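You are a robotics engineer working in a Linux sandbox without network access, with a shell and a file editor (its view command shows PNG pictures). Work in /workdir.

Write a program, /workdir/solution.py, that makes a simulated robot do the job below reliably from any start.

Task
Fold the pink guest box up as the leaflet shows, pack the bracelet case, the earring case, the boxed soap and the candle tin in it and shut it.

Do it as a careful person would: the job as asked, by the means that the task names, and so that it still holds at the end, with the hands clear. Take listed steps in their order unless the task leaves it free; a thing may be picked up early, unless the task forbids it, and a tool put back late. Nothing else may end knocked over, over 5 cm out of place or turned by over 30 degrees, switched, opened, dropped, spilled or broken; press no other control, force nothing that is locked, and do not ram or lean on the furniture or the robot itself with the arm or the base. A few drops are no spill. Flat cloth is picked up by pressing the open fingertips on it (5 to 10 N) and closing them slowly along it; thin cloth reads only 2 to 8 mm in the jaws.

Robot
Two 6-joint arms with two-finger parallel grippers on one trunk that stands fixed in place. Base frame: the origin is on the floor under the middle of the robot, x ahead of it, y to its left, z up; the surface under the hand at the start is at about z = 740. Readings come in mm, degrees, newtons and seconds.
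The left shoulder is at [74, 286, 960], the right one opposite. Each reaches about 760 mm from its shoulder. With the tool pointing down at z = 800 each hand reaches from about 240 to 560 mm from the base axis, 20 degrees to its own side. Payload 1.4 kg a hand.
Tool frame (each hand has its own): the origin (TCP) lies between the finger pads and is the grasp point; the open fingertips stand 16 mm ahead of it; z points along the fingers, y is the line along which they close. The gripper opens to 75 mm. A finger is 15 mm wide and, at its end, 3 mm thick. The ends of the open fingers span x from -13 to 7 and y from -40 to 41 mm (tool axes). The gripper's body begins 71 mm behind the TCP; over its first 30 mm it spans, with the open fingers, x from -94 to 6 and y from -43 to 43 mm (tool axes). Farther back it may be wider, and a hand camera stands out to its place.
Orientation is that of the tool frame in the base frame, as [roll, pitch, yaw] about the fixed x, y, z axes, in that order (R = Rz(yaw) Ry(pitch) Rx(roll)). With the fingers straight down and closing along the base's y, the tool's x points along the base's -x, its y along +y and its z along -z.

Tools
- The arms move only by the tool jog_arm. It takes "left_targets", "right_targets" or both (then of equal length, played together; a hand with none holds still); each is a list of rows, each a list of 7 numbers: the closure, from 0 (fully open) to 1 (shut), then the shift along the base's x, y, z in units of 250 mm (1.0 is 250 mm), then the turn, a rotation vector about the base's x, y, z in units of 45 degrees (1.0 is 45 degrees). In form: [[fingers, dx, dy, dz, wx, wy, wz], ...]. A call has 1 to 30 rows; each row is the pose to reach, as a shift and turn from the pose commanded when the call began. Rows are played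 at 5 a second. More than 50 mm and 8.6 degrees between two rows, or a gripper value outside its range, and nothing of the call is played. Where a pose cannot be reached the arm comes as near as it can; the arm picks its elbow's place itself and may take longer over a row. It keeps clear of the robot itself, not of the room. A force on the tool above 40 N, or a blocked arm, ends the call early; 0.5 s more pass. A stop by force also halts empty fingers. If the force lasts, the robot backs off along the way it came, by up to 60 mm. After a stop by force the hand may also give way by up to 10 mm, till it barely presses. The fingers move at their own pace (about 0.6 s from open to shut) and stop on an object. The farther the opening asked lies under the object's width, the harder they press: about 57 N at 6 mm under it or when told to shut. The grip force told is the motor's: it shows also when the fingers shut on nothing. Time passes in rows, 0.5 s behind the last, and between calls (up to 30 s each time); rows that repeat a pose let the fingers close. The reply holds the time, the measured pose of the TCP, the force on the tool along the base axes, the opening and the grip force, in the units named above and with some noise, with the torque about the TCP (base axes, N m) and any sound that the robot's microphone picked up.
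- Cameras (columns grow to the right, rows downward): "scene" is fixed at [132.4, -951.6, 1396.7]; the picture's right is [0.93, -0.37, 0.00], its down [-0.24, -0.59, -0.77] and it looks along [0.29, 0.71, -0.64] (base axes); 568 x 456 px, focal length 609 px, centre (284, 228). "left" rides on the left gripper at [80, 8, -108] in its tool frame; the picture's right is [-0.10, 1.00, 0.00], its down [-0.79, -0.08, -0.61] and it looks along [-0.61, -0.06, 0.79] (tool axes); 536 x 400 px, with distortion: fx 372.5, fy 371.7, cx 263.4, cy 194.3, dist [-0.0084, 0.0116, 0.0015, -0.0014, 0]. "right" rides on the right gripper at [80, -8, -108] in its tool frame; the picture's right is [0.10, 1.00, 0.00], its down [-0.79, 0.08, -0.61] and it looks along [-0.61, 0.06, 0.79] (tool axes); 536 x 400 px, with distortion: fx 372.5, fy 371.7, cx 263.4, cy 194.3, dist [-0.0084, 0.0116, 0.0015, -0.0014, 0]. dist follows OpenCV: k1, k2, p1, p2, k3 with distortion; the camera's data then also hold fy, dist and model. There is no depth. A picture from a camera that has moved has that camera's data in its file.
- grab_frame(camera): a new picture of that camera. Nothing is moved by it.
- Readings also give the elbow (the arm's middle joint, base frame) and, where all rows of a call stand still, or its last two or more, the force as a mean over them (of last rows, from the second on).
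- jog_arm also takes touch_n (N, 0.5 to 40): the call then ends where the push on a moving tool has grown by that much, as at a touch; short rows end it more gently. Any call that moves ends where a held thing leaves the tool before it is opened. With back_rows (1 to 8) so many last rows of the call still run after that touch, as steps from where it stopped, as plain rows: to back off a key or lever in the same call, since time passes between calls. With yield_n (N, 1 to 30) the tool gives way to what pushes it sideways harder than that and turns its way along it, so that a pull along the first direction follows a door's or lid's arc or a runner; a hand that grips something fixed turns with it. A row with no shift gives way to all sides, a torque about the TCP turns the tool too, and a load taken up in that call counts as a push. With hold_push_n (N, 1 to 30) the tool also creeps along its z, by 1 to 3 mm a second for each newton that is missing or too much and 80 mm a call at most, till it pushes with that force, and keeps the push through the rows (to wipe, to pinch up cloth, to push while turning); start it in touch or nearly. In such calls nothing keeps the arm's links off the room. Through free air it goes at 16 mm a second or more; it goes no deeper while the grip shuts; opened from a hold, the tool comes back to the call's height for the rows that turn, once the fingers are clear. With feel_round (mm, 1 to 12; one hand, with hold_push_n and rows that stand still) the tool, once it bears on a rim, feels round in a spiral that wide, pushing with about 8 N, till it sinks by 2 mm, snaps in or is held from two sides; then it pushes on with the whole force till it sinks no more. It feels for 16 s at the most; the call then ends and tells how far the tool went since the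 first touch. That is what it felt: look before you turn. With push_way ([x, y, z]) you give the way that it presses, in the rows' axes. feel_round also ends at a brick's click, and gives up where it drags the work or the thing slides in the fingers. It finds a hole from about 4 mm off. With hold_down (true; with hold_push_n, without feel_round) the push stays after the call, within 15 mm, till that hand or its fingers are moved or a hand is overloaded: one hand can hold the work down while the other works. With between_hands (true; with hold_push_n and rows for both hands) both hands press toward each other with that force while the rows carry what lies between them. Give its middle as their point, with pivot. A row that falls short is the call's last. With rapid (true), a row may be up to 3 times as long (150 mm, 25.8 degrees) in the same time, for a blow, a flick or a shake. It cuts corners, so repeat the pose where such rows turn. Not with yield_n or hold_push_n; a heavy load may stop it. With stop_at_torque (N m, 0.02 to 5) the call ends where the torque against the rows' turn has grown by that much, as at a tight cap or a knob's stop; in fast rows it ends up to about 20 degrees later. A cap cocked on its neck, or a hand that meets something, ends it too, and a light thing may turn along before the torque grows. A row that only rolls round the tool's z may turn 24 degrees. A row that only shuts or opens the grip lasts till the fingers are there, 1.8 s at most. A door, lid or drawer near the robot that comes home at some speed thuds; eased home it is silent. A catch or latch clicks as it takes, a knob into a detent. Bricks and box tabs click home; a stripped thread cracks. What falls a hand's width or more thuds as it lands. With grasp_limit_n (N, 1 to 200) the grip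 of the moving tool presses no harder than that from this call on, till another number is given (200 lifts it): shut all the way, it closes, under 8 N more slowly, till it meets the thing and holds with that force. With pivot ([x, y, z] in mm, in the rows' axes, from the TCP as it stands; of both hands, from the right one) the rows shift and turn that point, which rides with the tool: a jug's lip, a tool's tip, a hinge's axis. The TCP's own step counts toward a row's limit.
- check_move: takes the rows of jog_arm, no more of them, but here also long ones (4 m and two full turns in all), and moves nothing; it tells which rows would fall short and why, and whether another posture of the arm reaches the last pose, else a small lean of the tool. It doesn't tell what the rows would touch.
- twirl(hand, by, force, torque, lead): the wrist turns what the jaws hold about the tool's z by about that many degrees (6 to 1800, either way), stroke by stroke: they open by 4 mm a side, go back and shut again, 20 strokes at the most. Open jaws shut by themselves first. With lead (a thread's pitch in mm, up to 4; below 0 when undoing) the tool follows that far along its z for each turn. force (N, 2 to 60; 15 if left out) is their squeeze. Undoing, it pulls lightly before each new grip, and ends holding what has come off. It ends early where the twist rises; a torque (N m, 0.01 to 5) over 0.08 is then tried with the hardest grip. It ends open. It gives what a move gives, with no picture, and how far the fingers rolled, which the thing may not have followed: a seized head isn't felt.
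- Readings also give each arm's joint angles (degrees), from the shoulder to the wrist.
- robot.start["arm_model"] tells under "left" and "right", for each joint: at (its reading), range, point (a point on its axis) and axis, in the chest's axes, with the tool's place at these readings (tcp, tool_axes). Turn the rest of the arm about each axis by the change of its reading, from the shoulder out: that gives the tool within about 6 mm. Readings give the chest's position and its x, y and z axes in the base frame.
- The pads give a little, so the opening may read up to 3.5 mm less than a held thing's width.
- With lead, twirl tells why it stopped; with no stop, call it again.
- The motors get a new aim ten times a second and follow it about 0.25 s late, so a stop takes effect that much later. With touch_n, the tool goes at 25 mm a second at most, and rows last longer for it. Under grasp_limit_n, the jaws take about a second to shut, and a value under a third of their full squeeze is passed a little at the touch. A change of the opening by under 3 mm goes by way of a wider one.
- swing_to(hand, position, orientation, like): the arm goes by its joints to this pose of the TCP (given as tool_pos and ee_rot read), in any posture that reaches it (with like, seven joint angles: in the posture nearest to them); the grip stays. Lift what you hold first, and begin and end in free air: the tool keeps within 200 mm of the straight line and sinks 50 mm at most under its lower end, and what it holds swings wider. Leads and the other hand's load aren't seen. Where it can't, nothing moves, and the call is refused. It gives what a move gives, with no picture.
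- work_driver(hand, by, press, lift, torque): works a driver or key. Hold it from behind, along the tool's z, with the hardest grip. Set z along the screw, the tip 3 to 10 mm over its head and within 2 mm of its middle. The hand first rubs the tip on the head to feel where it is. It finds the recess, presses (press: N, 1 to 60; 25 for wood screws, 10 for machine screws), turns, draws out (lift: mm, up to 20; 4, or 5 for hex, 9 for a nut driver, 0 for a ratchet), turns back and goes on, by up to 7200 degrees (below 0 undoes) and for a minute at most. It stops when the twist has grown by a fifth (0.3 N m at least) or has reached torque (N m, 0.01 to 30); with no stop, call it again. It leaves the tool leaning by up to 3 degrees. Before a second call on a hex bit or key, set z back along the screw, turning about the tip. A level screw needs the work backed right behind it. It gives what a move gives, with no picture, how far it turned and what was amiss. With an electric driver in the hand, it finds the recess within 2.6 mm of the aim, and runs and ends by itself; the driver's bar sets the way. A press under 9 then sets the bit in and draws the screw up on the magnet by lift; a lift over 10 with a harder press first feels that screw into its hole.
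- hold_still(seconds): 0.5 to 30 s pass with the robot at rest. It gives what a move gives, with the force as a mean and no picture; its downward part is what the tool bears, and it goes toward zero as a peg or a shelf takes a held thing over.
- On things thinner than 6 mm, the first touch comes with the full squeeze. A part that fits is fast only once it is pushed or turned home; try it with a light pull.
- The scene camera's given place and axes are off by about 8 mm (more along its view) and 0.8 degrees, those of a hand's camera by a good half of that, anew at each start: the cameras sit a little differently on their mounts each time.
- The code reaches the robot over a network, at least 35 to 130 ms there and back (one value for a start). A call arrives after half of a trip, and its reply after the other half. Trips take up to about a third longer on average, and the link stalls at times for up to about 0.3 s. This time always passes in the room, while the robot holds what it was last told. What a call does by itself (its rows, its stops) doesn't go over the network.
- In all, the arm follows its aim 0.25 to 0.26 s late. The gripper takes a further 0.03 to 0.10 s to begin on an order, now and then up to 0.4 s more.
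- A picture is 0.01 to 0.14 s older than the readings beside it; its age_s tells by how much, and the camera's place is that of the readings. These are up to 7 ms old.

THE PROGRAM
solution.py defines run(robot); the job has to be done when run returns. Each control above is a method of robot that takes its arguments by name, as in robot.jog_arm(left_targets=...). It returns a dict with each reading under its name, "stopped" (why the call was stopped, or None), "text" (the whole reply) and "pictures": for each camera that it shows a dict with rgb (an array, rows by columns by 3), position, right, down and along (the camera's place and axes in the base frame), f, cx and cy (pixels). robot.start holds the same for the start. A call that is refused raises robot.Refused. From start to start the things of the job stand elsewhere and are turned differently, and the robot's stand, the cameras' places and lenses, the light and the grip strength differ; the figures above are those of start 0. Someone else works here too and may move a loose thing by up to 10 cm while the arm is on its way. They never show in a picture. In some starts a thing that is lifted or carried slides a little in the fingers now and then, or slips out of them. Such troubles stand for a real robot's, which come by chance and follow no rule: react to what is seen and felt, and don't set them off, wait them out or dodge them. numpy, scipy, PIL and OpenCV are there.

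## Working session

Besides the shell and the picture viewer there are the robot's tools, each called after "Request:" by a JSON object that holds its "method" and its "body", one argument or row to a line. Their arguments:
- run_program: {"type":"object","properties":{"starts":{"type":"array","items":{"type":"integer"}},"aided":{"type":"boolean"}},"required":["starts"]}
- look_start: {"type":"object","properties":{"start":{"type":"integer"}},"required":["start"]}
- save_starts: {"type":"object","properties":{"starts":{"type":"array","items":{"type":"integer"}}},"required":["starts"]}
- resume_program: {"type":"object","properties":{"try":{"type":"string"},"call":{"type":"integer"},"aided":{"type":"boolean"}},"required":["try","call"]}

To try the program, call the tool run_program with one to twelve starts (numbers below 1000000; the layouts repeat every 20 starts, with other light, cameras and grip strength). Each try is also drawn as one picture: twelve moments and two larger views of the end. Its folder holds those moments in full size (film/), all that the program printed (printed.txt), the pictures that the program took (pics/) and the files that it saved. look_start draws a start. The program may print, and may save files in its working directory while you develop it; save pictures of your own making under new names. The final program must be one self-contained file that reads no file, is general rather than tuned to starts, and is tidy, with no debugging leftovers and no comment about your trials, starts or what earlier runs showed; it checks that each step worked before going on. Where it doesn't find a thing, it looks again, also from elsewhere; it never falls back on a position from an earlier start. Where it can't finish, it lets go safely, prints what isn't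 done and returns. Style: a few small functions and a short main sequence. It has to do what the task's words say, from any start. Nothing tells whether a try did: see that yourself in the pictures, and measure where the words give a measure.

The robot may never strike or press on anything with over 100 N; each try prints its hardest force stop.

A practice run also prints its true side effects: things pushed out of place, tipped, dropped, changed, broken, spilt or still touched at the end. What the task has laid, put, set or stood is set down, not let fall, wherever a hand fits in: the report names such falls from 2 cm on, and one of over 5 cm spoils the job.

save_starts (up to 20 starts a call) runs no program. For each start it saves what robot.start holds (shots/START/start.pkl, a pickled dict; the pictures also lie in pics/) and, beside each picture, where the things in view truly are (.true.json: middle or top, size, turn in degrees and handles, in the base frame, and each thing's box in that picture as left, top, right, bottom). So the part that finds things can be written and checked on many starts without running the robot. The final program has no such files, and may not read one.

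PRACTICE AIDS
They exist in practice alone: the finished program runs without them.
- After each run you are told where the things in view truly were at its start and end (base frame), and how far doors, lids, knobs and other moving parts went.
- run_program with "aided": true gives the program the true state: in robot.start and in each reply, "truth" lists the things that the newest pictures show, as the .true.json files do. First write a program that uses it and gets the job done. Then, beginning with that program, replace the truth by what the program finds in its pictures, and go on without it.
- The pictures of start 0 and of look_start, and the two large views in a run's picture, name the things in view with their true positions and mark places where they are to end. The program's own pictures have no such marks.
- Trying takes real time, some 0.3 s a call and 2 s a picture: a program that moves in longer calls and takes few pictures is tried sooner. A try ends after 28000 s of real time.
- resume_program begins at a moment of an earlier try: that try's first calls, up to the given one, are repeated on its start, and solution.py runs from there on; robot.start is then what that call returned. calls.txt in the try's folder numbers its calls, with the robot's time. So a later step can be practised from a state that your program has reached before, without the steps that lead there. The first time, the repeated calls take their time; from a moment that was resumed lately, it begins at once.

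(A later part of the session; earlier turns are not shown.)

```bash
cd /workdir; cat p/e_fold.py p/f_main.py
```

```text
# ---------------------------------------------------------------- folding

KEEPS = .58  # share of its bend that a crease keeps
HALF_ROLLED = {'front': 51., 'ridge': 45., 'inner': 55.}  # how the front wall stands if it is rolled but not locked


def crease(box, name, along):
    """A point on a panel's crease, the level direction away from it, and the panel's length."""
    parent, at, out, outline = PANELS[name]
    R, t = box.frames()[parent]
    length = 51. if name == 'inner' else ((outline - at) @ out).max()
    return R @ (at + abs(np.cross(out, Z)) * along) + t, R @ out, length


def slope(box, name):
    return box.bend[name] + (box.bend['ridge'] + box.bend['front'] if name == 'inner' else 0)


def holds_at(box, spots, swept=FAR_OFF):
    """Ways for a hand to press the blank down, on spots given as (x, y toward the hand's own side)."""
    def holds(arm):
        aims = [Aim(box.place(x, -y * arm.sign, 0), down(yaw * arm.sign, tilt, toward * arm.sign), 0., -20 * Z)
                for (x, y), tilt, toward, yaw in product(spots, (20, 32, 44), (90, 55), (0, 50, 90))]
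        return [aim for aim in aims if hand_gap(aim, swept) > 10]
    return holds


def press(robot, arm, hold):
    loose = hold._replace(force=NONE)
    robot.fly(arm, raised(hold, hold.p[2] + 12))
    robot.move(arm, loose._replace(rows=2), hold)


def flick_aims(box, name, along, face, top, push):
    """One fingertip presses inside the crease, the other squeezes the edge, and the hand tilts about the first."""
    at, out, length = crease(box, name, along)
    upright = down(atan2(out[1], out[0]) + face)
    s, edge = -np.sign(upright[:, 1] @ out), length * cos(slope(box, name))
    inside = min(67 - edge, 20)

    def aim(z, tilt, width, force, rows):
        R = turn(np.cross(out, Z) * tilt) @ upright
        return Aim(at - out * inside + Z * z - R[:, 1] * s * width / 2, R, width, -force * Z,
                   s * (width / 2 - 6.5 * (tilt < 0)), rows)

    span = edge + inside
    return [aim(15, -2.5, OPEN, 0, 0), aim(0, -2.5, OPEN, 0, 3), aim(0, -2.5, OPEN, push, 3), aim(0, -2.5, span, push, 3),
            *[aim(0, tilt, span - tilt / 5, push, 1) for tilt in (top * .27, top * .63, top)],
            aim(0, top * .7, span - 6, push, 2), aim(0, 15, OPEN, push, 3), aim(0, 5, OPEN, 0, 3)]


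def flick(robot, arm, aims):
    robot.fly(arm, aims[0])
    robot.move(arm, *aims[1:3])
    robot.shut(arm, 13, aims[3])
    tell(robot, 'edge', arm)
    robot.play(arm, [(q, 0.) for q, _ in robot.trace(arm, aims[3], aims[4:7])], rapid=True)
    robot.wait(1)
    tell(robot, 'held', arm)
    if robot.width(arm) > 32:
        robot.wait(2.5)
    arm.aim = aims[6]._replace(width=robot.width(arm))
    robot.move(arm, aims[7]._replace(width=min(OPEN, arm.aim.width + 4)), *aims[8:])


def lift(robot, name, least, arms, alongs, tops=(33,)):
    """Flicks a flat panel up until it stays so high that a finger can get at its edge."""
    box, push = robot.box, 18
    for tries in range(12):
        if slope(box, name) >= max(least - tries, 12):
            return
        at, out, length = crease(box, name, 0)
        clear(robot, np.array([at + out * (length + d) + np.cross(out, Z) * a for d in (5, 20, 32) for a in range(-35, 36, 10)]))
        plans = [(arm, flick_aims(box, name, -along * arm.sign, face * arm.sign, top, push))
                 for top, arm, along, face in product(tops, arms, alongs, (90, -90))]
        arm, aims, _ = robot.choose(plans, robot.things(False))
        try:
            flick(robot, arm, aims)
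        except HeldUp:
            push = max(push - 2.5, 12)
            robot.free()
        box.bend[name] = max(box.bend[name], 12.)
        see(robot, arm, name)
    raise Failed(f'the {name} would not come up')


def push_aim(at, out, length, angle, R, finger, deep, force, width=OPEN):
    """A fingertip, `finger` mm from the hand's middle along `out`, pushes a panel that stands at an angle."""
    along, normal = out * cos(angle) + Z * sin(angle), Z * cos(angle) - out * sin(angle)
    on_face = np.clip((angle - 70) / 40, 0, 1)
    point = (length * along - deep * Z) * (1 - on_face) + ((length - 10) * along - CARD / 2 * normal) * on_face
    s = np.sign(R[:, 1] @ out)
    return Aim(at - Z * CARD / 2 + point - R[:, 1] * s * finger, R, width,
               force * normal - np.interp(angle, [0, 30, 70, 100], [7, 5, 2, 0]) * along, s * finger, 1)


def sweep_aims(box, name, along, face, top):
    """The pad of the outer finger pushes a raised panel over, and eases it back."""
    at, out, length = crease(box, name, along)
    R, first = down(atan2(out[1], out[0]) + face), max(14, box.bend[name] - 8)

    def aim(angle, share=1.):
        shove = np.interp(angle, [138, 155], [0, 13]) if 'side' in name else 0
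        pushing = push_aim(at, out, length, angle, R, OPEN / 2, 12, 1 + angle / 26 + shove)
        return pushing._replace(force=pushing.force * share)

    start = aim(first, 0)
    return ([start._replace(p=start.p + out * 8), start, aim(first)._replace(rows=3)]
            + [aim(a) for a in (*np.arange(5, 60, 5), *np.linspace(62, top - 14, int(top / 7) - 10),
                                *np.linspace(top - 10, top, 4)) if a > first]
            + [aim(top * (1 + share) / 2, share) for share in np.linspace(1, 0, 8)])


def sweep(robot, name, alongs, spots, top):
    """Folds a raised panel far over and holds it there, while the other hand holds the blank down."""
    box = robot.box
    plans = [(arm, sweep_aims(box, name, -along * arm.sign, face * arm.sign, top))
             for arm, along, face in product((robot.right, robot.left), alongs, (90, -90))]
    swept = np.vstack([box.rims(family(name), **{name: bend}) for bend in (90, (90 + top) / 2, top)])
    arm, aims, hold = robot.choose(plans, robot.things(False), holds_at(box, spots, swept))
    robot.park(robot.other(arm))
    robot.fly(arm, aims[0])
    press(robot, robot.other(arm), hold)
    robot.move(arm, *aims[1:-7])
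    tell(robot, 'top', arm)
    robot.wait(4)
    robot.move(arm, *aims[-7:])
    box.bend.update({**dict.fromkeys(family(name), -30.), name: top * KEEPS})
    robot.park(robot.other(arm))
    see(robot, arm, *family(name))


def is_set(box, name, top):
    """Whether a crease keeps about as much as it should after being folded to an angle."""
    return box.bend[name] > top * KEEPS - 9


def fold_up(robot, name, alongs, spots, top):
    """Folds a flat panel so far over that it springs back to upright."""
    for least in (16, 22, 22):
        lift(robot, name, least, (robot.right, robot.left), alongs)
        sweep(robot, name, alongs, spots, top)
        if is_set(robot.box, name, top):
            return
    raise Failed(f'the {name} would not stay up')


def ear_aims(box, name, face, first, top):
    """The jaws pinch an ear from above, turn it far in and bring it back to square."""
    side, end = np.sign(PANELS[name][1][:2])

    def aim(angle, width=0.):
        spin = side * end * angle
        return Aim(box.place(side * 87, end * 88, 34) + turn(Z * spin) @ box.way(0, end * 42, 0),
                   down(box.yaw + face + spin), width, rows=1)

    now = box.bend[name]
    start = aim(now + first, 45.)._replace(p=aim(now).p + box.way(side * 4, 0, 0))
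    return ([start] + [aim(a) for a in np.linspace(now + first, top, int((top - now - first) / 7.4) + 2)]
            + [aim(a) for a in np.linspace(top, top * KEEPS, 10)[1:]])


def turn_ear(robot, arm, name, spots, top):
    """Turns an ear in; False if the jaws missed it.  The other hand holds the blank down, and stays if it does so already."""
    box, other = robot.box, robot.other(arm)
    plans = [(arm, ear_aims(box, name, face, first, top)) for first, face in product(range(0, 70, 8), (90, -90))]
    try:
        _, aims, hold = robot.choose(plans, holds=None if other.aim.force.any() else holds_at(box, spots), least=9)
    except NoRoom:
        robot.park(other)
        _, aims, hold = robot.choose(plans, holds=holds_at(box, spots))
    if hold:
        robot.fly(arm, robot.highest(arm, aims[0], 90))
        press(robot, other, hold)
    robot.fly(arm, aims[0])
    note('   ear', len(aims), round(heading(aims[0].R @ down())))
    tell(robot, 'at', arm)
    robot.shut(arm, 20, aims[1]._replace(rows=4))
    tell(robot, 'pinch', arm)
    if robot.width(arm) > 1:
        robot.move(arm, *aims[2:-9])
        tell(robot, 'top', arm)
        robot.wait(3.5)
        robot.move(arm, *aims[-9:])
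    pinched = robot.width(arm) > 1
    robot.move(arm, *[arm.aim._replace(width=24.)] * 2)
    box.bend[name] = top * KEEPS if pinched else box.bend[name]
    return pinched


def fold_ears(robot, arm, end, spots, top):
    names = [f'{side} {end} ear' for side in ('far', 'near')]
    robot.park(robot.other(arm))
    see(robot, arm, 'far side', 'near side', *names)
    for name, _ in product(names, range(4)):
        if not is_set(robot.box, name, top) and not turn_ear(robot, arm, name, spots, top):
            see(robot, arm, PANELS[name][0], name)
    robot.park_both(arm)
    if not all(is_set(robot.box, name, top) for name in names):
        raise Failed(f'the {end} ears would not stay in')


def good_place(robot, areas, least, most):
    """The box as it should lie: square, in one of some areas, and from least to most mm ahead of where it first lay."""
    box, B = robot.box, robot.right.to_world()[0]
    here = robot.in_base(robot.right)[:2]
    first = here - X[:2] * (box.at @ B[:, 0])
    ranges = [(vec(max(x0, first[0] + least), y0), vec(min(x1, first[0] + most), y1)) for x0, x1, y0, y1 in areas]
    goals = [(np.clip(first, low + 4, np.maximum(low, high - 4)), max(low[0] - high[0], 0)) for low, high in ranges]
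    goal, _ = min(goals, key=lambda goal: norm((goal[0] - first) * (1, 1.5)) + 20 * goal[1])
    if norm(goal - here) < 6 or any(((low - 3 < here) & (here < high + 3)).all() for low, high in ranges):
        goal = here
    return box.varied((*(box.at[:2] + B[:2, :2] @ (goal - here)), np.clip(0, heading(B) - 3, heading(B) + 3)), ())


def bring(robot, areas, least=-115, most=100):
    """Slides the box by a standing side to a good place."""
    box = robot.box
    for tries in range(4):
        goal = good_place(robot, areas, least, most)
        shift, sides = goal.at - box.at, [name for name in ('far side', 'near side') if box.bend[name] > 60]
        if not sides or norm(shift) < 1 and abs(goal.yaw - box.yaw) < 3 + tries:
            return
        note('bring', robot.in_base(robot.right)[:2], shift, round(goal.yaw - box.yaw))
        clear(robot, np.vstack([box.rims() + (goal.rims() - box.rims()) * k for k in np.linspace(.2, 1, 8)]))
        goal.at = goal.at + shift * 4 / (norm(shift) + 4)
        plans = [(arm, [Aim(state.place(np.sign(PANELS[side][1][0]) * 88, y, 18), down(state.yaw + face), 36.) for state in (box, goal)])
                 for arm, y, side, face in product((robot.right, robot.left), (-55, -20, 20), sides, (90, -90))]
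        arm, (start, end), _ = robot.choose(plans)
        robot.fly(arm, start)
        robot.shut(arm, 20)
        robot.move(arm, end._replace(width=0.), end._replace(width=0., rows=1), end._replace(rows=2), pace=8)
        box.at, box.yaw = box.at + shift, goal.yaw
        see(robot, arm, *sides)


def lift_inner_wall(robot, least):
    lift(robot, 'inner', least, (robot.left, robot.right), (-8, 8), (42, 37, 33))


def roll_aims(box, x, face):
    """One fingertip rolls the inner wall up and over while the other stands the front wall up; then they squeeze."""
    out, hinge, first = box.way(0, 1, 0), box.place(x, 91.6, 0), box.bend['ridge'] + box.bend['inner'] - 3
    # bend of the front wall and of the roll, tilt and opening of the hand, force on the inner and on the front wall
    if box.bend['front'] < 25:
        first = np.clip(first, 12, 24)
        stages = [(0, first, 0, 0, .6, 0), (6, 36, 3, 0, 1, 0), (14, 48, 12, 0, 1.3, 0), (24, 58, 25, 0, 1.7, 0),
                  (35, 66, 38, 25, 2.5, 0), (50, 66, 44, 58, 2, 0), (68, 60, 44, 57, 1.2, 1.2), (81, 58, 44, 56, 1, 2),
                  (82, 80, 30, 54, 2, 1)]
    else:
        stages = [(box.bend['front'], first - 12, 28, 70, 0, 0), (box.bend['front'], first, 28, 66, 1, 0),
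                  (70, max(first, 85), 22, 56, 2, 1.2)]
    stages, aims = np.array(stages + [(83, 105, 8, 52, 4, 1), (85, 132, 0, 42, 5, 3), (88, 160, 0, 24, 5, 5)]), []
    for k in np.arange(0, len(stages) - .9, 1 / 3):
        wall, roll, tilt, width, inner, front = (np.interp(k, range(len(stages)), column) for column in stages.T)
        R, finger = down(box.yaw + face, tilt, box.yaw - 90), -width / 2 - np.interp(wall + roll, [15, 162, 217], [4, 2, 0])
        ridge = hinge + 53 * (out * cos(wall) + Z * sin(wall)) + 6.7 * (out * cos(wall + roll / 2) + Z * sin(wall + roll / 2))
        aim = push_aim(ridge, out, 52, wall + roll, R, finger, 10, inner, width)
        aims.append(aim._replace(force=aim.force * (.6 if wall < 35 else 1) + front * (Z * cos(wall) - out * sin(wall))))
    start = aims[0]._replace(force=NONE)
    return [start._replace(p=start.p + out * 8 * (start.width == 0)), start, aims[0]._replace(rows=2)] + aims


def lock_front(robot, arm, x):
    """Squeezes the double wall at its foot and drags the tabs down into their slots."""
    def aim(y, z, width, push, rows):
        return Aim(robot.box.place(x, y, z), arm.aim.R, width, -push * Z, rows=rows)

    robot.move(arm, aim(79, 5, 28, 3, 5), aim(79, 0, 28, 10, 5))
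    for squeeze, rise in ((8, 20), (10, 15), (10, 11), (12, 15)):
        robot.move(arm, aim(80, rise + 2, 28, 0, 6))
        robot.shut(arm, 200, aim(88, rise, 0, 0, 4))
        tell(robot, 'shut', arm)
        robot.shut(arm, squeeze, aim(88, rise, 0, 0, 5), aim(88, 2, 0, 20, 12))
        tell(robot, 'down', arm)
        robot.shut(arm, squeeze, aim(88, 4, 0, 0, 4))
        if robot.clicks >= 2:
            return


def roll_front(robot):
    box, arm, robot.clicks = robot.box, robot.left, 0
    if box.bend['front'] < 25:
        box.bend.update(front=0., ridge=0.)
        see(robot, arm, 'inner')
        lift_inner_wall(robot, 12)
    plans = [(arm, roll_aims(box, x, face)) for x, face in product((-15, 10), (0, 180))]
    _, aims, hold = robot.choose(plans, robot.things(False), holds_at(box, [(-15, 55), (-15, 40), (-15, 70)]))
    robot.park(robot.right)
    robot.fly(arm, aims[0])
    press(robot, robot.right, hold)
    box.bend.update(HALF_ROLLED)
    try:
        robot.move(arm, *aims[1:])
        tell(robot, 'rolled', arm)
        lock_front(robot, arm, (aims[-1].p - box.at) @ box.way(1, 0, 0))
    finally:
        robot.move(arm, arm.aim._replace(width=OPEN, force=NONE, rows=4))
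    if not robot.clicks:
        raise Failed('the tabs did not click home')


def fold_front(robot):
    """Rolls the front wall over the ears, locks it and presses its top down."""
    box, arm = robot.box, robot.left
    if box.bend['front']:
        see(robot, arm, 'front', 'inner')
    if box.bend['front'] < 76:
        roll_front(robot)
    box.bend.update(front=90., ridge=90., inner=90.)
    ridge = Aim(box.place(0, 86, 54), down(box.yaw - 90), 0.)
    robot.park(robot.right)
    press(robot, arm, ridge._replace(force=-25 * Z))
    robot.move(arm, ridge._replace(rows=4))
    see(robot, arm, 'front')
    if box.bend['front'] < 76:
        box.bend.update(HALF_ROLLED)
        raise Failed('the front wall did not lock')


def raise_aims(box, side, lean):
    """The jaws pinch a wing lightly, as a pivot, and swing the lid up until the back wall stands."""
    def aim(k, width=0.):
        R = down(box.yaw + 90, lean * (2 * k - 1), box.yaw - 90)
        return Aim(box.point('lid', side * 82.2, -255, 34, back=88 * k, lid=-6 * k) + R[:, 2] * 12, R, width)

    return [aim(0, 36.)] + [aim(k) for k in np.linspace(0, 1, 13)]


def front_aim(box, y, z, force=NONE, lean=22):
    """The closed fingertips over the middle of the front wall, the hand leaning away from the lid."""
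    return Aim(box.place(0, y, z), down(box.yaw, lean, box.yaw - 90), 0., force)


def raise_lid(robot):
    box, arm = robot.box, robot.right
    plans = [(arm, raise_aims(box, side, lean)) for lean, side in product((15, 8), (1, -1))]
    _, aims, hold = robot.choose(plans, holds=lambda _: [front_aim(box, 88, 54, -14 * Z, 32)])
    robot.fly(arm, aims[0])
    press(robot, robot.left, hold)
    robot.shut(arm, 12)
    robot.move(arm, *aims[2:-1], aims[-1]._replace(force=box.way(0, 2, 0)))
    tell(robot, 'up', arm)
    robot.wait(3.5)
    robot.move(arm, *aims[-2:6:-1], aims[7]._replace(width=30., rows=5))
    tell(robot, 'rest', arm)
    box.bend.update(back=32., lid=0.)
    robot.park(robot.left)
    see(robot, arm, 'back', 'lid')
    if box.bend['back'] + box.bend['lid'] < 18:
        raise Failed('the back wall would not stay up')


def lid_aim(box, slope, press=0., lean=48):
    """The closed fingertips come under the end of the lid, slide toward its hinge and push it over."""
    lid = np.interp(slope, [50, 70, 88, 102, 124, 180], [0, 8, 14, 20, 34, 90])
    reach = np.interp(slope, [62, 86, 135, 157], [150, 55, 55, 90])
    R = down(box.yaw, np.interp(slope, [40, 70, 86, 120], [lean, 48, 48, 40]), box.yaw + 90)
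    under = box.point('lid', 0, -318, -7, back=slope - lid, lid=lid) + R[:, 2] * 25
    on_face = box.point('lid', 0, -145 - reach, -5, back=slope - lid, lid=lid)
    share = np.clip((slope - 50) / 12, 0, 1)
    force = np.interp(slope, [45, 90, 135, 157], [0, 1.5, 3, 2]) + press
    return Aim(under + (on_face - under) * share, R, 0., box.way(0, sin(slope), cos(slope)) * force)


def lift_aims(box, lean):
    """The hand comes down behind the lid and lifts it until it is about upright."""
    first = box.bend['back'] + box.bend['lid']
    start = lid_aim(box, first - 6, lean=lean)._replace(force=NONE)
    behind = start._replace(p=start.p - box.way(0, 45, -15))
    above = raised(behind, box.rims()[:, 2].max() + 25)._replace(R=down(box.yaw, 10, box.yaw + 90))
    return [above, behind, start] + [lid_aim(box, a, lean=lean) for a in np.arange(first, 90, 6)]


def tuck_flap(robot):
    """The left fingertip bends the flap in behind the front wall while the right hand presses the lid down."""
    box, left, right = robot.box, robot.left, robot.right
    robot.move(left, front_aim(box, 88, 54, lean=32), front_aim(box, 88, 66, lean=30),
               front_aim(box, 77, 65, box.way(0, -3, 0)), pace=6)
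    tell(robot, 'guide', left)
    robot.move(right, lid_aim(box, 160, 2), lid_aim(box, 166, 6), lid_aim(box, 170, 11), pace=4)
    tell(robot, 'tuck', right)
    robot.move(left, front_aim(box, 104, 70))
    robot.move(right, lid_aim(box, 180, 12), pace=5)
    tell(robot, 'lid', right)
    robot.move(left, *(front_aim(box, *spot) for spot in ((104, 95), (68, 95), (68, 56), (68, 56, -14 * Z))))
    tell(robot, 'shut', left)
    robot.wait(4)
    robot.move(right, lid_aim(box, 178, -2), robot.highest(right, lid_aim(box, 180), 120))
    robot.move(left, front_aim(box, 68, 56), front_aim(box, 68, 120))


def shut_lid(robot):
    """The right hand pushes the lid over while the left one holds the box."""
    box, left, right = robot.box, robot.left, robot.right
    see(robot, right, 'back', 'lid')
    if box.bend['back'] + box.bend['lid'] < 18:
        raise_lid(robot)
    first = box.bend['back'] + box.bend['lid']
    _, aims, _ = robot.choose([(right, lift_aims(box, lean)) for lean in (48, 41, 34, 28)], enough=14)
    robot.fly(right, aims[0])
    press(robot, left, front_aim(box, 88, 54, -14 * Z, 32))
    robot.move(right, *aims[1:])
    tell(robot, 'up', right)
    box.bend.update(back=55., lid=50.)
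    robot.move(right, *[lid_aim(box, a) for a in np.arange(92, 153, 6) if a > min(first, 150)], pace=7)
    tell(robot, 'over', right)
    tuck_flap(robot)
    box.bend.update(dict.fromkeys(family('back'), 90.))
    robot.park(right)
    see(robot, left, 'back', 'lid')
    robot.park(left)
    if box.bend['back'] + box.bend['lid'] < 174:
        raise Failed('the lid did not stay shut')


# ---------------------------------------------------------------- the job

# Areas (x from, to, y from, to) for the middle of the box, within which the arms reach it well.
FRONT = [(338, 352, -130, 60), (338, 382, -90, 60), (338, 405, -45, 60), (338, 420, -10, 60)]
FAR = [FRONT[0], (338, 380, -90, 60)]
NEAR = [(378, *area[1:]) for area in FRONT[1:]]
MIDDLE = [(380, 392, -15, 15)]


def get_ready(robot):
    """Finds the blank, calibrates the arms on it and finds the items."""
    if robot.right.card is None:
        TAG[0] = 'find'
        find_blank(robot)
        set_true_base(robot)
        robot.park_both(robot.left)
        for arm in (robot.left, robot.right):
            TAG[0] = 'cal'
            calibrate(robot, arm)
            robot.park(arm)


def fold_sides(robot):
    box, sides = robot.box, [('near side', NEAR), ('far side', FAR)]
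    for name, areas in sides[::1 if robot.in_base(robot.right)[0] > 385 else -1]:
        if not is_set(box, name, 155):
            bring(robot, areas)
            fold_up(robot, name, (66, 75, 50, 20, -10), [(0, 82), (20, 82), (0, 110), (20, 125), (55, 95)], 155)


def fold_back_ears(robot):
    bring(robot, FRONT)
    fold_ears(robot, robot.right, 'back', [(0, 82), (0, 110)], 158)


def fold_front_ears(robot):
    bring(robot, FRONT)
    lift_inner_wall(robot, 17)
    bring(robot, FRONT)
    fold_ears(robot, robot.left, 'front', [(-15, 55), (-15, 120)], 151)


def fold_wings_and_flap(robot):
    wings = [('far wing', 336, -115, 58, 160), ('near wing', 378, -68, 100, 160)][::1 if robot.box.at[0] < 58 else -1]
    for name, nearest, least, most, top in wings + [('flap', 380, -100, 100, 115)]:
        if not is_set(robot.box, name, top):
            bring(robot, [(nearest, 420, -36, 60)], least, most)
            fold_up(robot, name, (0, 20, -20), [(0, -50), (0, -25), (0, 0)], top)


def pack_all(robot):
    for item in robot.items:
        pack(robot, item)


# What is done, by which function, and which creases may have changed when it fails.
STEPS = [('finding the blank', get_ready, None),
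         ('finding the items', find_items, None),
         ('folding the sides', fold_sides, [family('near side'), family('far side')]),
         ('folding the back ears', fold_back_ears, []),
         ('folding the front ears', fold_front_ears, [['inner']]),
         ('locking the front wall', fold_front, []),
         ('folding the wings and the flap', fold_wings_and_flap, [['near wing'], ['far wing'], ['flap']]),
         ('raising the back wall', raise_lid, [['back', 'lid']]),
         ('packing the items', pack_all, [[]]),
         ('shutting the lid', shut_lid, [])]


def attempt(robot, step, creases):
    """Does a step; where it fails, frees the hands, looks afresh and tries again.  Gives the last trouble, if any."""
    trouble = None
    for _ in range(4):
        try:
            if trouble:
                note('RETRY', repr(trouble), [f.name for f in traceback.extract_tb(trouble.__traceback__)])
                tell(robot, 'retry')
                robot.free()
            if trouble and creases is not None:
                robot.park_both(robot.left)
                for names in creases:
                    see(robot, robot.nearer(robot.box.rims(names or ['floor']).mean(0)), *names)
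                find_items(robot)
                if isinstance(trouble, NoRoom):
                    bring(robot, MIDDLE)
            step(robot)
            keep(robot, step.__name__)
            return None
        except Failed as error:
            trouble = error
    return trouble


def run(link):
    robot = Robot(link)
    for number, (_, step, creases) in enumerate(STEPS):
        trouble = attempt(robot, step, creases)
        if trouble:
            with suppress(Failed):
                robot.free()
            print(f'Stopped, since {trouble}.  Not done:', '; '.join(what for what, _, _ in STEPS[number:]))
            return
```

```bash
cd /workdir; cat p/c_see.py
```

```text
# ---------------------------------------------------------------- pictures

def fit(misses, prior, spread, start=None, rounds=3):
    """Robust least squares with a prior; the misses come in units of their noise.  Gives values and covariance."""
    x = prior if start is None else start
    for _ in range(rounds):
        r = misses(x)
        J = np.array([misses(x + step) - r for step in np.diag(spread) / 1000]).T * 1000
        trust = 1 / (1 + (r / max(2, 2.5 * np.median(abs(r)))) ** 2)
        covariance = np.linalg.inv(J.T @ (J * trust[:, None]) + np.eye(len(x)))
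        x = x - spread * (covariance @ (J.T @ (trust * r) + (x - prior) / spread))
    return x, covariance * np.outer(spread, spread)


def camera_pose(picture):
    u, _, v = np.linalg.svd(np.array([picture[axis] for axis in ('right', 'down', 'along')], float).T)
    return vec(*picture['position']), u @ v


def hand_hulls(width):
    """Corners of the two fingers and of the gripper's body in the tool frame, with a margin."""
    fingers = [[(x, s * (width / 2 + y), z) for xs, ys, z in (((-8, 9), (-3, 5), 18), ((-90, 9), (-3, 34), -71))
                for x in xs for y in ys] for s in (1, -1)]
    return [np.array(hull, float) for hull in fingers + [list(product((-94, 6), (-90, 90), (-66, -100)))]]


class View:
    """A picture and the pose of its camera in the world."""

    def __init__(self, picture, p, R):
        self.p, self.R, self.picture = p, R, picture
        self.rgb = cv2.GaussianBlur(picture['rgb'].astype(np.float32), (0, 0), .8)
        red, green, blue = np.log(self.rgb + 10).transpose(2, 0, 1)
        self.tone = np.dstack([green, red - green, blue - green])
        self.pink = red - green + np.minimum(blue - green, 0)
        self.votes = np.clip((self.pink - .17) * 12, -1, 1)
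        self.free = np.ones(red.shape, np.float32)

    def project(self, points, p=None, R=None):
        x, y, z = ((points - (self.p if p is None else p)) @ (self.R if R is None else R)).T
        x, y, picture = x / np.maximum(z, 5), y / np.maximum(z, 5), self.picture
        k1, k2, p1, p2 = picture.get('dist', [0] * 4)[:4]
        r = np.minimum(x * x + y * y, 2)
        k = 1 + k1 * r + k2 * r * r + 2 * (p1 * y + p2 * x)
        return np.array([picture['f'] * (x * k + p2 * r) + picture['cx'],
                         picture.get('fy', picture['f']) * (y * k + p1 * r) + picture['cy']]).T

    def hide(self, hull):
        hull = hull[(hull - self.p) @ self.R[:, 2] > 15]
        if len(hull):
            cv2.fillConvexPoly(self.free, cv2.convexHull(self.project(hull).astype(np.int32)), 0)

    def read(self, image, pixels):
        """Values at some pixels; NaN where nothing is seen."""
        grid = pixels.reshape(len(pixels), -1, 2).astype(np.float32)
        values, free = (cv2.remap(layer, grid, None, cv2.INTER_LINEAR) for layer in (image, self.free))
        values[free < .99] = np.nan
        return values.reshape(pixels.shape[:-1] + image.shape[2:])

    def cells(self, pixels):
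        """The rows and columns of some pixels, and whether something is seen there."""
        inside = np.clip(pixels + .5, 0, vec(*self.free.shape[::-1]) - 1)
        column, row = inside.astype(int).transpose(2, 0, 1)
        return row, column, (inside == pixels + .5).all(2) * self.free[row, column]

    @cached_property
    def lines(self):
        """How near each pixel is to a sharp edge, for three tolerances and twelve directions."""
        gx, gy = (cv2.Sobel(self.tone * np.float32((1, 2, 2)), -1, 1 - k, k) / 8 for k in (0, 1))
        a, b = (cv2.GaussianBlur(part.sum(2), (0, 0), 1) for part in (gx * gx - gy * gy, 2 * gx * gy))
        angle, steep = np.arctan2(b, a) / 2, np.hypot(a, b) ** .5
        rows, columns = np.indices(steep.shape, np.float32)
        near, far = ([cv2.remap(steep, columns + d * np.cos(angle), rows + d * np.sin(angle), cv2.INTER_LINEAR)
                      for d in (-reach, reach)] for reach in (1, 4))
        sharp = np.maximum(steep - .8 * np.minimum(*far), 0) * (steep >= np.maximum(*near))
        sharp = np.uint8(255 * sharp ** 2 / (sharp ** 2 + .009 ** 2))
        ways = [sharp * (abs(np.sin(angle - np.pi * k / 12)) > .93) for k in range(12)]
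        return {size: np.array([cv2.GaussianBlur(cv2.dilate(way, np.ones((size, size))), (0, 0), size / 3) for way in ways])
                for size in (3, 7, 13)}

    def across(self, points, alongs, outs):
        """Pixels of points on edges, and the directions in the picture along and across these edges."""
        pixels = self.project(points)
        along = self.project(points + alongs) - pixels
        along /= np.linalg.norm(along, axis=1, keepdims=True) + 1e-9
        normal = along[:, ::-1] * (1, -1)
        return pixels, along, normal * np.sign(((self.project(points + outs) - pixels) * normal).sum(1, keepdims=True))

    def drops(self, edges, reach):
        """How steeply the pink ends at steps across each edge."""
        pixels, along, normal = self.across(*edges)
        steps = np.arange(-reach - 3, reach + 3.1, .5)
        line = pixels[:, None] + normal[:, None] * (steps[:, None] + .55)
        pink = sum(self.read(self.pink, line + along[:, None] * shift) for shift in (-2, 0, 2)) / 3
        return pixels, normal, steps[5:-5], -ndimage.gaussian_filter1d(pink, 1.6, order=1, truncate=3)[:, 5:-5] / .03

    def find_edges(self, edges, reach):
        """Which edges are seen within reach of where they are expected, their pixels and their normals."""
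        pixels, normal, steps, drop = self.drops(edges, reach)
        peak = np.nan_to_num(np.minimum(drop, 1 + drop / 5) * np.exp(-(steps / reach / 1.3) ** 2))[:, 1:-1].argmax(1) + 1
        before, top, after = (drop[np.arange(len(peak)), peak + k] for k in (-1, 0, 1))
        offset = steps[peak] + np.clip((before - after) / np.minimum(before + after - 2 * top, -1e-6) / 4, -1.5, 1.5)
        found = (top > .6) & np.isfinite(offset)
        return found, (pixels + normal * offset[:, None])[found], normal[found]


# ---------------------------------------------------------------- seeing the box

def blank_map():
    """The number of the panel at each mm of the flat blank, counted from 1."""
    numbers = np.zeros((800, 800), np.uint8)
    for number, (_, _, _, outline) in enumerate(PANELS.values(), 1):
        cv2.fillPoly(numbers, [np.round(outline[:, 1::-1] + 400).astype(np.int32)], number)
    return numbers


def blank_edges():
    """Points along the outlines of the flat panels: panel, place, directions along and out, is it cut, is it a slot's."""
    rows = []
    for number, outline in [*enumerate(panel[3] for panel in PANELS.values()), *((0, slot) for slot in SLOTS)]:
        for a, b in zip(outline, np.roll(outline, -1, 0)):
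            along = (b - a) / norm(b - a)
            for point in np.linspace(a + 3 * along, b - 3 * along, int(norm(b - a) / 5) * (norm(b - a) > 9)):
                x, y, _ = np.round(point + 2.4 * np.cross(along, Z) + 400).astype(int)
                rows.append((number, point, along, np.cross(along, Z), BLANK[x, y] == 0, len(outline) == 2))
    return [np.array(column) for column in zip(*rows)]


SLOTS = [np.array([(30 * s, 85.7, 0), (65 * s, 85.7, 0)]) for s in (1, -1)]
BLANK = blank_map()
EDGES = blank_edges()


def depth(Rs, ts, eye, points):
    """Where the sight lines to some points first meet a panel, as shares of their lengths."""
    start = np.einsum('kij,ki->kj', Rs, eye - ts)[:, None]
    ways = (points - eye) @ Rs
    shares = (-CARD / 2 - start[..., 2]) / (ways[..., 2] + 1e-9)
    x, y = np.clip(start[..., :2] + ways[..., :2] * shares[..., None] + 400.5, 0, 799).astype(int).transpose(2, 0, 1)
    return np.where((BLANK[x, y] == np.arange(1, len(Rs) + 1)[:, None]) & (shares > 0), shares, np.inf).min(0)


def stacked(box):
    return [np.array(column) for column in zip(*list(box.frames().values())[1:])]


def carried(frames, panel, flat):
    """Where some points of the flat panels have come to."""
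    return np.einsum('kij,kj->ki', frames[0][panel], flat) + frames[1][panel]


def box_edges(box, eye, names=PANELS):
    """The edges where pink ends as seen from a place: their panels and flat places, and how they lie in the world."""
    Rs, ts = stacked(box)
    rolled = box.bend['ridge'] > 80
    wanted = np.array([name in names and not (rolled and ('front ear' in name or name == 'inner')) for name in PANELS])
    panel, flat, along, out, cut, slot = (column[wanted[EDGES[0]] & ~(EDGES[5] & rolled)] for column in EDGES)
    below = ((eye - ts) * Rs[:, :, 2]).sum(1)[panel] < -CARD / 2
    flat = flat - np.outer(below, Z) * CARD
    flat = flat - np.outer(slot, 1.7 * np.ones(3)) * out
    point, along, out, back = (np.einsum('kij,kj->ki', Rs[panel], v) for v in (flat, along, out, np.outer(2 * below - 1, Z)))
    point = point + ts[panel]
    shown = depth(Rs, ts, eye, point) > 1 - 2.5 / np.linalg.norm(point - eye, axis=1)
    beside = np.cross(along, point - eye)
    beside *= np.sign((beside * (out + .2 * back)).sum(1, keepdims=True)) / np.linalg.norm(beside, axis=1, keepdims=True)
    bare = np.isinf(depth(Rs, ts, eye, point + 2.4 * beside)) & np.isinf(depth(Rs, ts, eye, point + 7 * beside))
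    keep = shown & (bare | slot | cut & ((out * (eye - point)).sum(1) > .4 * np.linalg.norm(point - eye, axis=1)))
    return panel[keep], flat[keep], (point[keep], along[keep], beside[keep])


def search_blank(views, near, reach, turns):
    """Slides and turns the flat blank to where it best covers the pink in the pictures."""
    steps = np.arange(-reach - 400, reach + 400, 4.)
    grid = np.stack([*np.meshgrid(steps, steps, indexing='ij'), np.zeros((len(steps),) * 2)], -1) + near
    votes = sum(np.nan_to_num(view.read(view.votes, view.project(grid))) for view in views)
    best = (-np.inf,)
    for yaw in turns:
        shape = ndimage.rotate(BLANK[::4, ::4] > 0, yaw, reshape=False, order=0)
        pattern = 2. * shape - ndimage.binary_dilation(shape, iterations=9)
        scores = cv2.matchTemplate(votes.astype(np.float32), pattern.astype(np.float32), cv2.TM_CCORR)
        best = max(best, (scores.max() / shape.sum(), yaw, np.unravel_index(scores.argmax(), scores.shape)))
    return best[0], near + vec(*best[2], 0) * 4 - (X + Y) * reach, best[1]


def place_camera(view, box, reaches):
    """Corrects a camera's pose by the edges of the flat blank; gives its covariance, or None if they do not fit."""
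    p, R, x = view.p, view.R, np.zeros(6)
    for reach in reaches:
        edges = box_edges(box, view.p)[2]
        found, pixels, normals = view.find_edges(edges, reach)
        if found.sum() < 50:
            return None

        def misses(x):
            return ((view.project(edges[0][found], p + x[:3], turn(x[3:]) @ R) - pixels) * normals).sum(1) / max(.3, reach / 16)

        x, covariance = fit(misses, np.zeros(6), vec(30, 30, 30, 4, 4, 4), x)
        view.p, view.R = p + x[:3], turn(x[3:]) @ R
    expected = np.isfinite(view.read(view.pink, view.project(edges[0]))).sum()
    if (abs(misses(x)) < 4).sum() < .66 * expected: note('   camera', x, expected, (abs(misses(x)) < 4).sum(), np.median(abs(misses(x))).round(2))
    return covariance * 12 if (abs(misses(x)) < 4).sum() > .6 * expected else None


def take(robot, arm):
    """A picture of a hand's camera, with what the hands hide left out."""
    picture = robot.link.grab_frame(camera=arm.name)['pictures'][arm.name]
    p, R = camera_pose(picture)
    R = R @ arm.mount[1].T
    q = arm.angles(p - R @ arm.mount[0], R)[0]
    view = View(picture, *arm.camera(q, arm.travel))
    view.q, view.card = q, arm.card
    p, R = arm.tool(q, arm.travel)
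    for hulls in zip(hand_hulls(robot.width(arm)), hand_hulls(robot.width(arm) if arm is robot.holder else arm.aim.width)):
        view.hide(np.vstack(hulls) @ R.T + p)
    B, t = arm.to_world()
    view.hide(TRUNK @ B.T + t)
    for centre, radius in zip(robot.in_world(robot.other(arm)), RADII + 14):
        view.hide(centre + radius * np.array([(cos(a), sin(a), 0) for a in range(0, 360, 45)]) @ view.R.T)
    record(robot, arm, view)
    return view


def viewpoint(arm, target, yaw, tilt, toward, distance):
    """The aim at which a hand's camera has a target in the middle of its free view."""
    R = down(yaw, tilt, toward)
    return Aim(target - R @ (arm.mount[0] + vec(-sin(25), 0, cos(25)) * distance - TIP), R, 0.)


def in_sight(arm, aim, target):
    """Whether the trunk leaves the view from an aim to a target and its surroundings free."""
    B, t = arm.to_world()
    eye, target = (aim.p + aim.R @ (arm.mount[0] - TIP) - t) @ B, (target - t) @ B
    return np.interp(TRUNK[-1, 2], (target[2], eye[2]), (target[0], eye[0])) > TRUNK[-1, 0] + 45


def find_blank(robot):
    """Makes the flat blank the world frame."""
    for arm in (robot.left, robot.right):
        arm.base, arm.errors = (np.eye(3), BOARD * Z), USUAL_ERRORS
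        arm.aim = robot.now(arm)
    arms = sorted((robot.left, robot.right), key=lambda arm: -arm.sign * arm.aim.p[1])
    for ahead, aside in ((300, 190), (360, 110), (280, 330)):
        for arm in arms:
            robot.fly(arm, Aim(vec(ahead, -aside * arm.sign, 215), down(15 * arm.sign), 0.), 0)
            robot.swing(arm, arm.aim)
        views = [take(robot, arm) for arm in arms]
        picture = robot.link.grab_frame(camera='scene')['pictures']['scene']
        p, R = camera_pose(picture)
        views.append(View(picture, p - BOARD * Z, R))
        views[-1].free[views[-1].rgb.max(2) < 105] = 0
        score, at, yaw = search_blank(views, vec(400, 0, 0), 400, np.arange(-40, 41, 2.))
        note('blank', score, at, yaw)
        if score > .5:
            for arm in arms:
                arm.base = turn(Z * yaw), at + BOARD * Z
                arm.aim = robot.now(arm)
            return
    raise Failed('the blank was not found')


def varied_views(robot, arm):
    """Pictures of the flat blank, each from another posture of the arm."""
    dice = np.random.default_rng(1)
    for yaw in np.linspace(-95, 95, 12) * arm.sign:
        for _ in range(300):
            target = vec(dice.uniform(-110, 110), dice.uniform(-150, 150) - 60 - 70 * arm.sign, 0)
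            aim = viewpoint(arm, target, yaw + dice.uniform(-30, 30), *dice.uniform((0, 0, 250), (38, 360, 360)))
            room, balls = arm.survey([aim])
            if aim.p[2] > 75 and room > 20 and in_sight(arm, aim, target) and arm_gap(balls, robot.lying(robot.other(arm))) > 30:
                robot.fly(arm, aim, 0)
                yield take(robot, arm)
                break


def calibrate(robot, arm):
    """Finds the errors of an arm's readings from pictures of the flat blank."""
    sights, tints = [], []

    def misses(errors):
        poses = [arm.camera(q, travel, errors, weight) for q, travel, weight, *_ in sights]
        return np.concatenate([scale @ np.r_[p - at, turn_of(R @ axes.T)] for (p, R), (*_, at, axes, scale) in zip(poses, sights)])

    for view in varied_views(robot, arm):
        if len(sights) < 3:
            _, at, yaw = search_blank([view], NONE, 80, np.arange(-8, 9, 2.))
            view.p, view.R = turn(-Z * yaw) @ (view.p - at), turn(-Z * yaw) @ view.R
        covariance = place_camera(view, robot.box, (30, 30, 20, 12, 8, 5, 3, 3))
        if covariance is not None:
            scale = np.linalg.cholesky(np.linalg.inv(covariance + np.diag([.35 ** 2] * 3 + [.09 ** 2] * 3))).T
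            sights.append((view.q, arm.travel, arm.weight(view.q), view.p, view.R, scale))
            tints.append(view.tone[view.votes * view.free > .9][::20, 1:])
            arm.errors, _ = fit(misses, USUAL_ERRORS, ERROR_SPREAD, arm.errors, 4)
            arm.aim = robot.now(arm)
    if len(sights) < 6:
        raise Failed(f'the {arm.name} camera does not see the blank well')
    note(arm.name, len(sights), np.array2string(arm.errors, precision=2), np.sqrt((misses(arm.errors).reshape(-1, 6) ** 2).mean(1)))
    arm.card = np.median(np.vstack(tints), 0)


def look(robot, arm, target, yaw, distance=310):
    """Takes a picture of a target from about this yaw and distance."""
    leans = [(0, 0)] + list(product((15, 30), (0, 90 * arm.sign, 180))) + [(45, 0)]
    aims = [viewpoint(arm, target, yaw + more, *lean, distance - less)
            for less, more, lean in product((0, 40, 80), (0, -25, 25, -50, 50), leans)]
    aims.sort(key=lambda aim: not in_sight(arm, aim, target))
    _, (aim,), _ = robot.choose([(arm, [aim]) for aim in aims if aim.p[2] > 60], robot.things(), enough=12)
    robot.fly(arm, aim)
    return take(robot, arm)


def cover(view, box):
    """How well the box covers the pink in a picture, in pixels."""
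    shape = np.zeros(view.pink.shape, np.uint8)
    for R, t, panel in zip(*stacked(box), PANELS.values()):
        corners = view.project((panel[3] - Z * CARD / 2) @ R.T + t)
        cv2.fillPoly(shape, [np.round(corners * 8).astype(np.int32)], 1, shift=3)
    return float((view.votes * view.free)[shape > 0].sum())


def edge_votes(view, box, names):
    """For each edge point of some panels, whether the pink ends there: from -1 to 1, and 0 if it is not in sight."""
    edges = box_edges(box, view.p, names)[2]
    return np.nan_to_num(np.clip(view.drops(edges, 2)[3].max(1) - .8, -.6, 1)) if len(edges[0]) else np.zeros(0)


def search_box(box, views, names):
    """The state of the box that roughly fits some pictures."""
    def score(x, moving=()):
        trial = box.varied(x, names)
        return sum(cover(view, trial) / 30 + (edge_votes(view, trial, moving).sum() if moving else 0) for view in views)

    guess = x = box.state(names)
    for step in (24, 8, 3):
        for _ in range(8):
            ways = [x] + [x + np.r_[way, np.zeros(len(names))] * step * sign for sign in (1, -1)
                          for way in (X, Y, Z / 4, np.r_[box.way(-1, 0, 0)[:2], .25])]
            x = max(ways, key=score)
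            if x is ways[0]:
                break
        for k, name in enumerate(names, 3):
            bends = np.arange(-70 if 'ear' in name else 0, 125, 2.5 if step < 5 else 5)
            x = max((np.r_[x[:k], bend, x[k + 1:]] for bend in bends),
                    key=lambda x: score(x, family(name) * (step < 5)) - abs(x[k] - guess[k]) / 15)
    return x


def fit_box(box, views, names):
    """Fits the box and the named creases to some pictures; gives it, and the share of its edges that then fit."""
    x, shifts = search_box(box, views, names), np.zeros(2 * len(views))
    for reach in (8, 5, 3, 3):
        sights = []
        for view in views:
            panel, flat, edges = box_edges(box.varied(x, names), view.p)
            found, pixels, normals = view.find_edges(edges, reach)
            sights.append((view, panel[found], flat[found], pixels, normals))

        def misses(x):
            frames = stacked(box.varied(x, names))
            return np.concatenate([((view.project(carried(frames, panel, flat)) + shift - pixels) * normals).sum(1) / .7
                                   for (view, panel, flat, pixels, normals), shift
                                   in zip(sights, x[3 + len(names):].reshape(-1, 2))] + [[0]])

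        x, _ = fit(misses, np.r_[x[:3 + len(names)], shifts], np.r_[8, 8, 3, [10] * len(names), shifts + .7])
    box = box.varied(x, names)
    votes = np.concatenate([edge_votes(view, box, PANELS) for view in views])
    return box, (votes > 0).sum() / ((votes != 0).sum() + 12)


def outlooks(robot, arm, names):
    """Aims from which a camera could judge the box and the named creases, and the information that each would give."""
    box, dice, found = robot.box, np.random.default_rng(2), []
    middle, balls = box.rims(names or ['floor']).mean(0), robot.in_world(robot.other(arm))
    nudged = [stacked(box.varied(box.state(names) + step, names)) for step in np.diag([1, 1, .4] + [1.5] * len(names))]
    for _ in range(400):
        target = (3 * middle + box.at) / 4 + dice.uniform(-80, 80, 3) * (1, 1, 0)
        aim = viewpoint(arm, target, *dice.uniform((-100, 0, 0, 250), (100, 35, 360, 350)))
        if len(found) < 70 and aim.p[2] > 75 and in_sight(arm, aim, target) and arm.solve(aim)[2] > 12:
            eye = aim.p + aim.R @ (arm.mount[0] - TIP)
            panel, flat, (points, _, beside) = box_edges(box, eye)
            x, y, z = ((points - eye) @ aim.R @ arm.mount[1]).T
            free = (abs(x) < .68 * z) & (y > -.49 * z) & (y < np.minimum(1.2 * abs(x) - .25 * z, .28 * z))
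            rays = (points - eye) / np.linalg.norm(points - eye, axis=1, keepdims=True)
            free &= (((balls - eye) ** 2).sum(1) - (rays @ (balls - eye).T) ** 2 > (RADII + 14) ** 2).all(1)
            J = np.array([((carried(frames, panel, flat) - points) * beside).sum(1) * free * 100 / z for frames in nudged])
            found.append((aim, J @ J.T))
    return found


def see(robot, arm, *names):
    """Looks where the box is and how the named creases are bent; from more sides while the pictures fit badly."""
    views, known, choices = [], np.eye(3 + len(names)) / 30, outlooks(robot, arm, names)
    while len(views) < 4 and choices:
        def doubt(choice):
            again = sum(norm(view.p - choice[0].p - choice[0].R @ (arm.mount[0] - TIP)) < 90 for view in views)
            return np.trace(np.linalg.inv(known + choice[1])) * (1 + again + norm(turn_of(choice[0].R @ arm.aim.R.T)) / 200)

        choices.sort(key=doubt)
        _, (aim,), _ = robot.choose([(arm, [aim]) for aim, _ in choices], robot.things(), enough=12)
        known = known + next(told for choice, told in choices if choice is aim)
        robot.fly(arm, aim)
        TAG[0] = f'see {len(views)} ' + ','.join(names)
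        views.append(take(robot, arm))
        if len(views) > 1:
            box, share = fit_box(robot.box, views, names)
            seen(robot, box, names, share, known)
            if share > .75 - .1 * len(views):
                robot.box.__dict__ = box.__dict__
                return
    raise Failed('the box does not look as expected')
```

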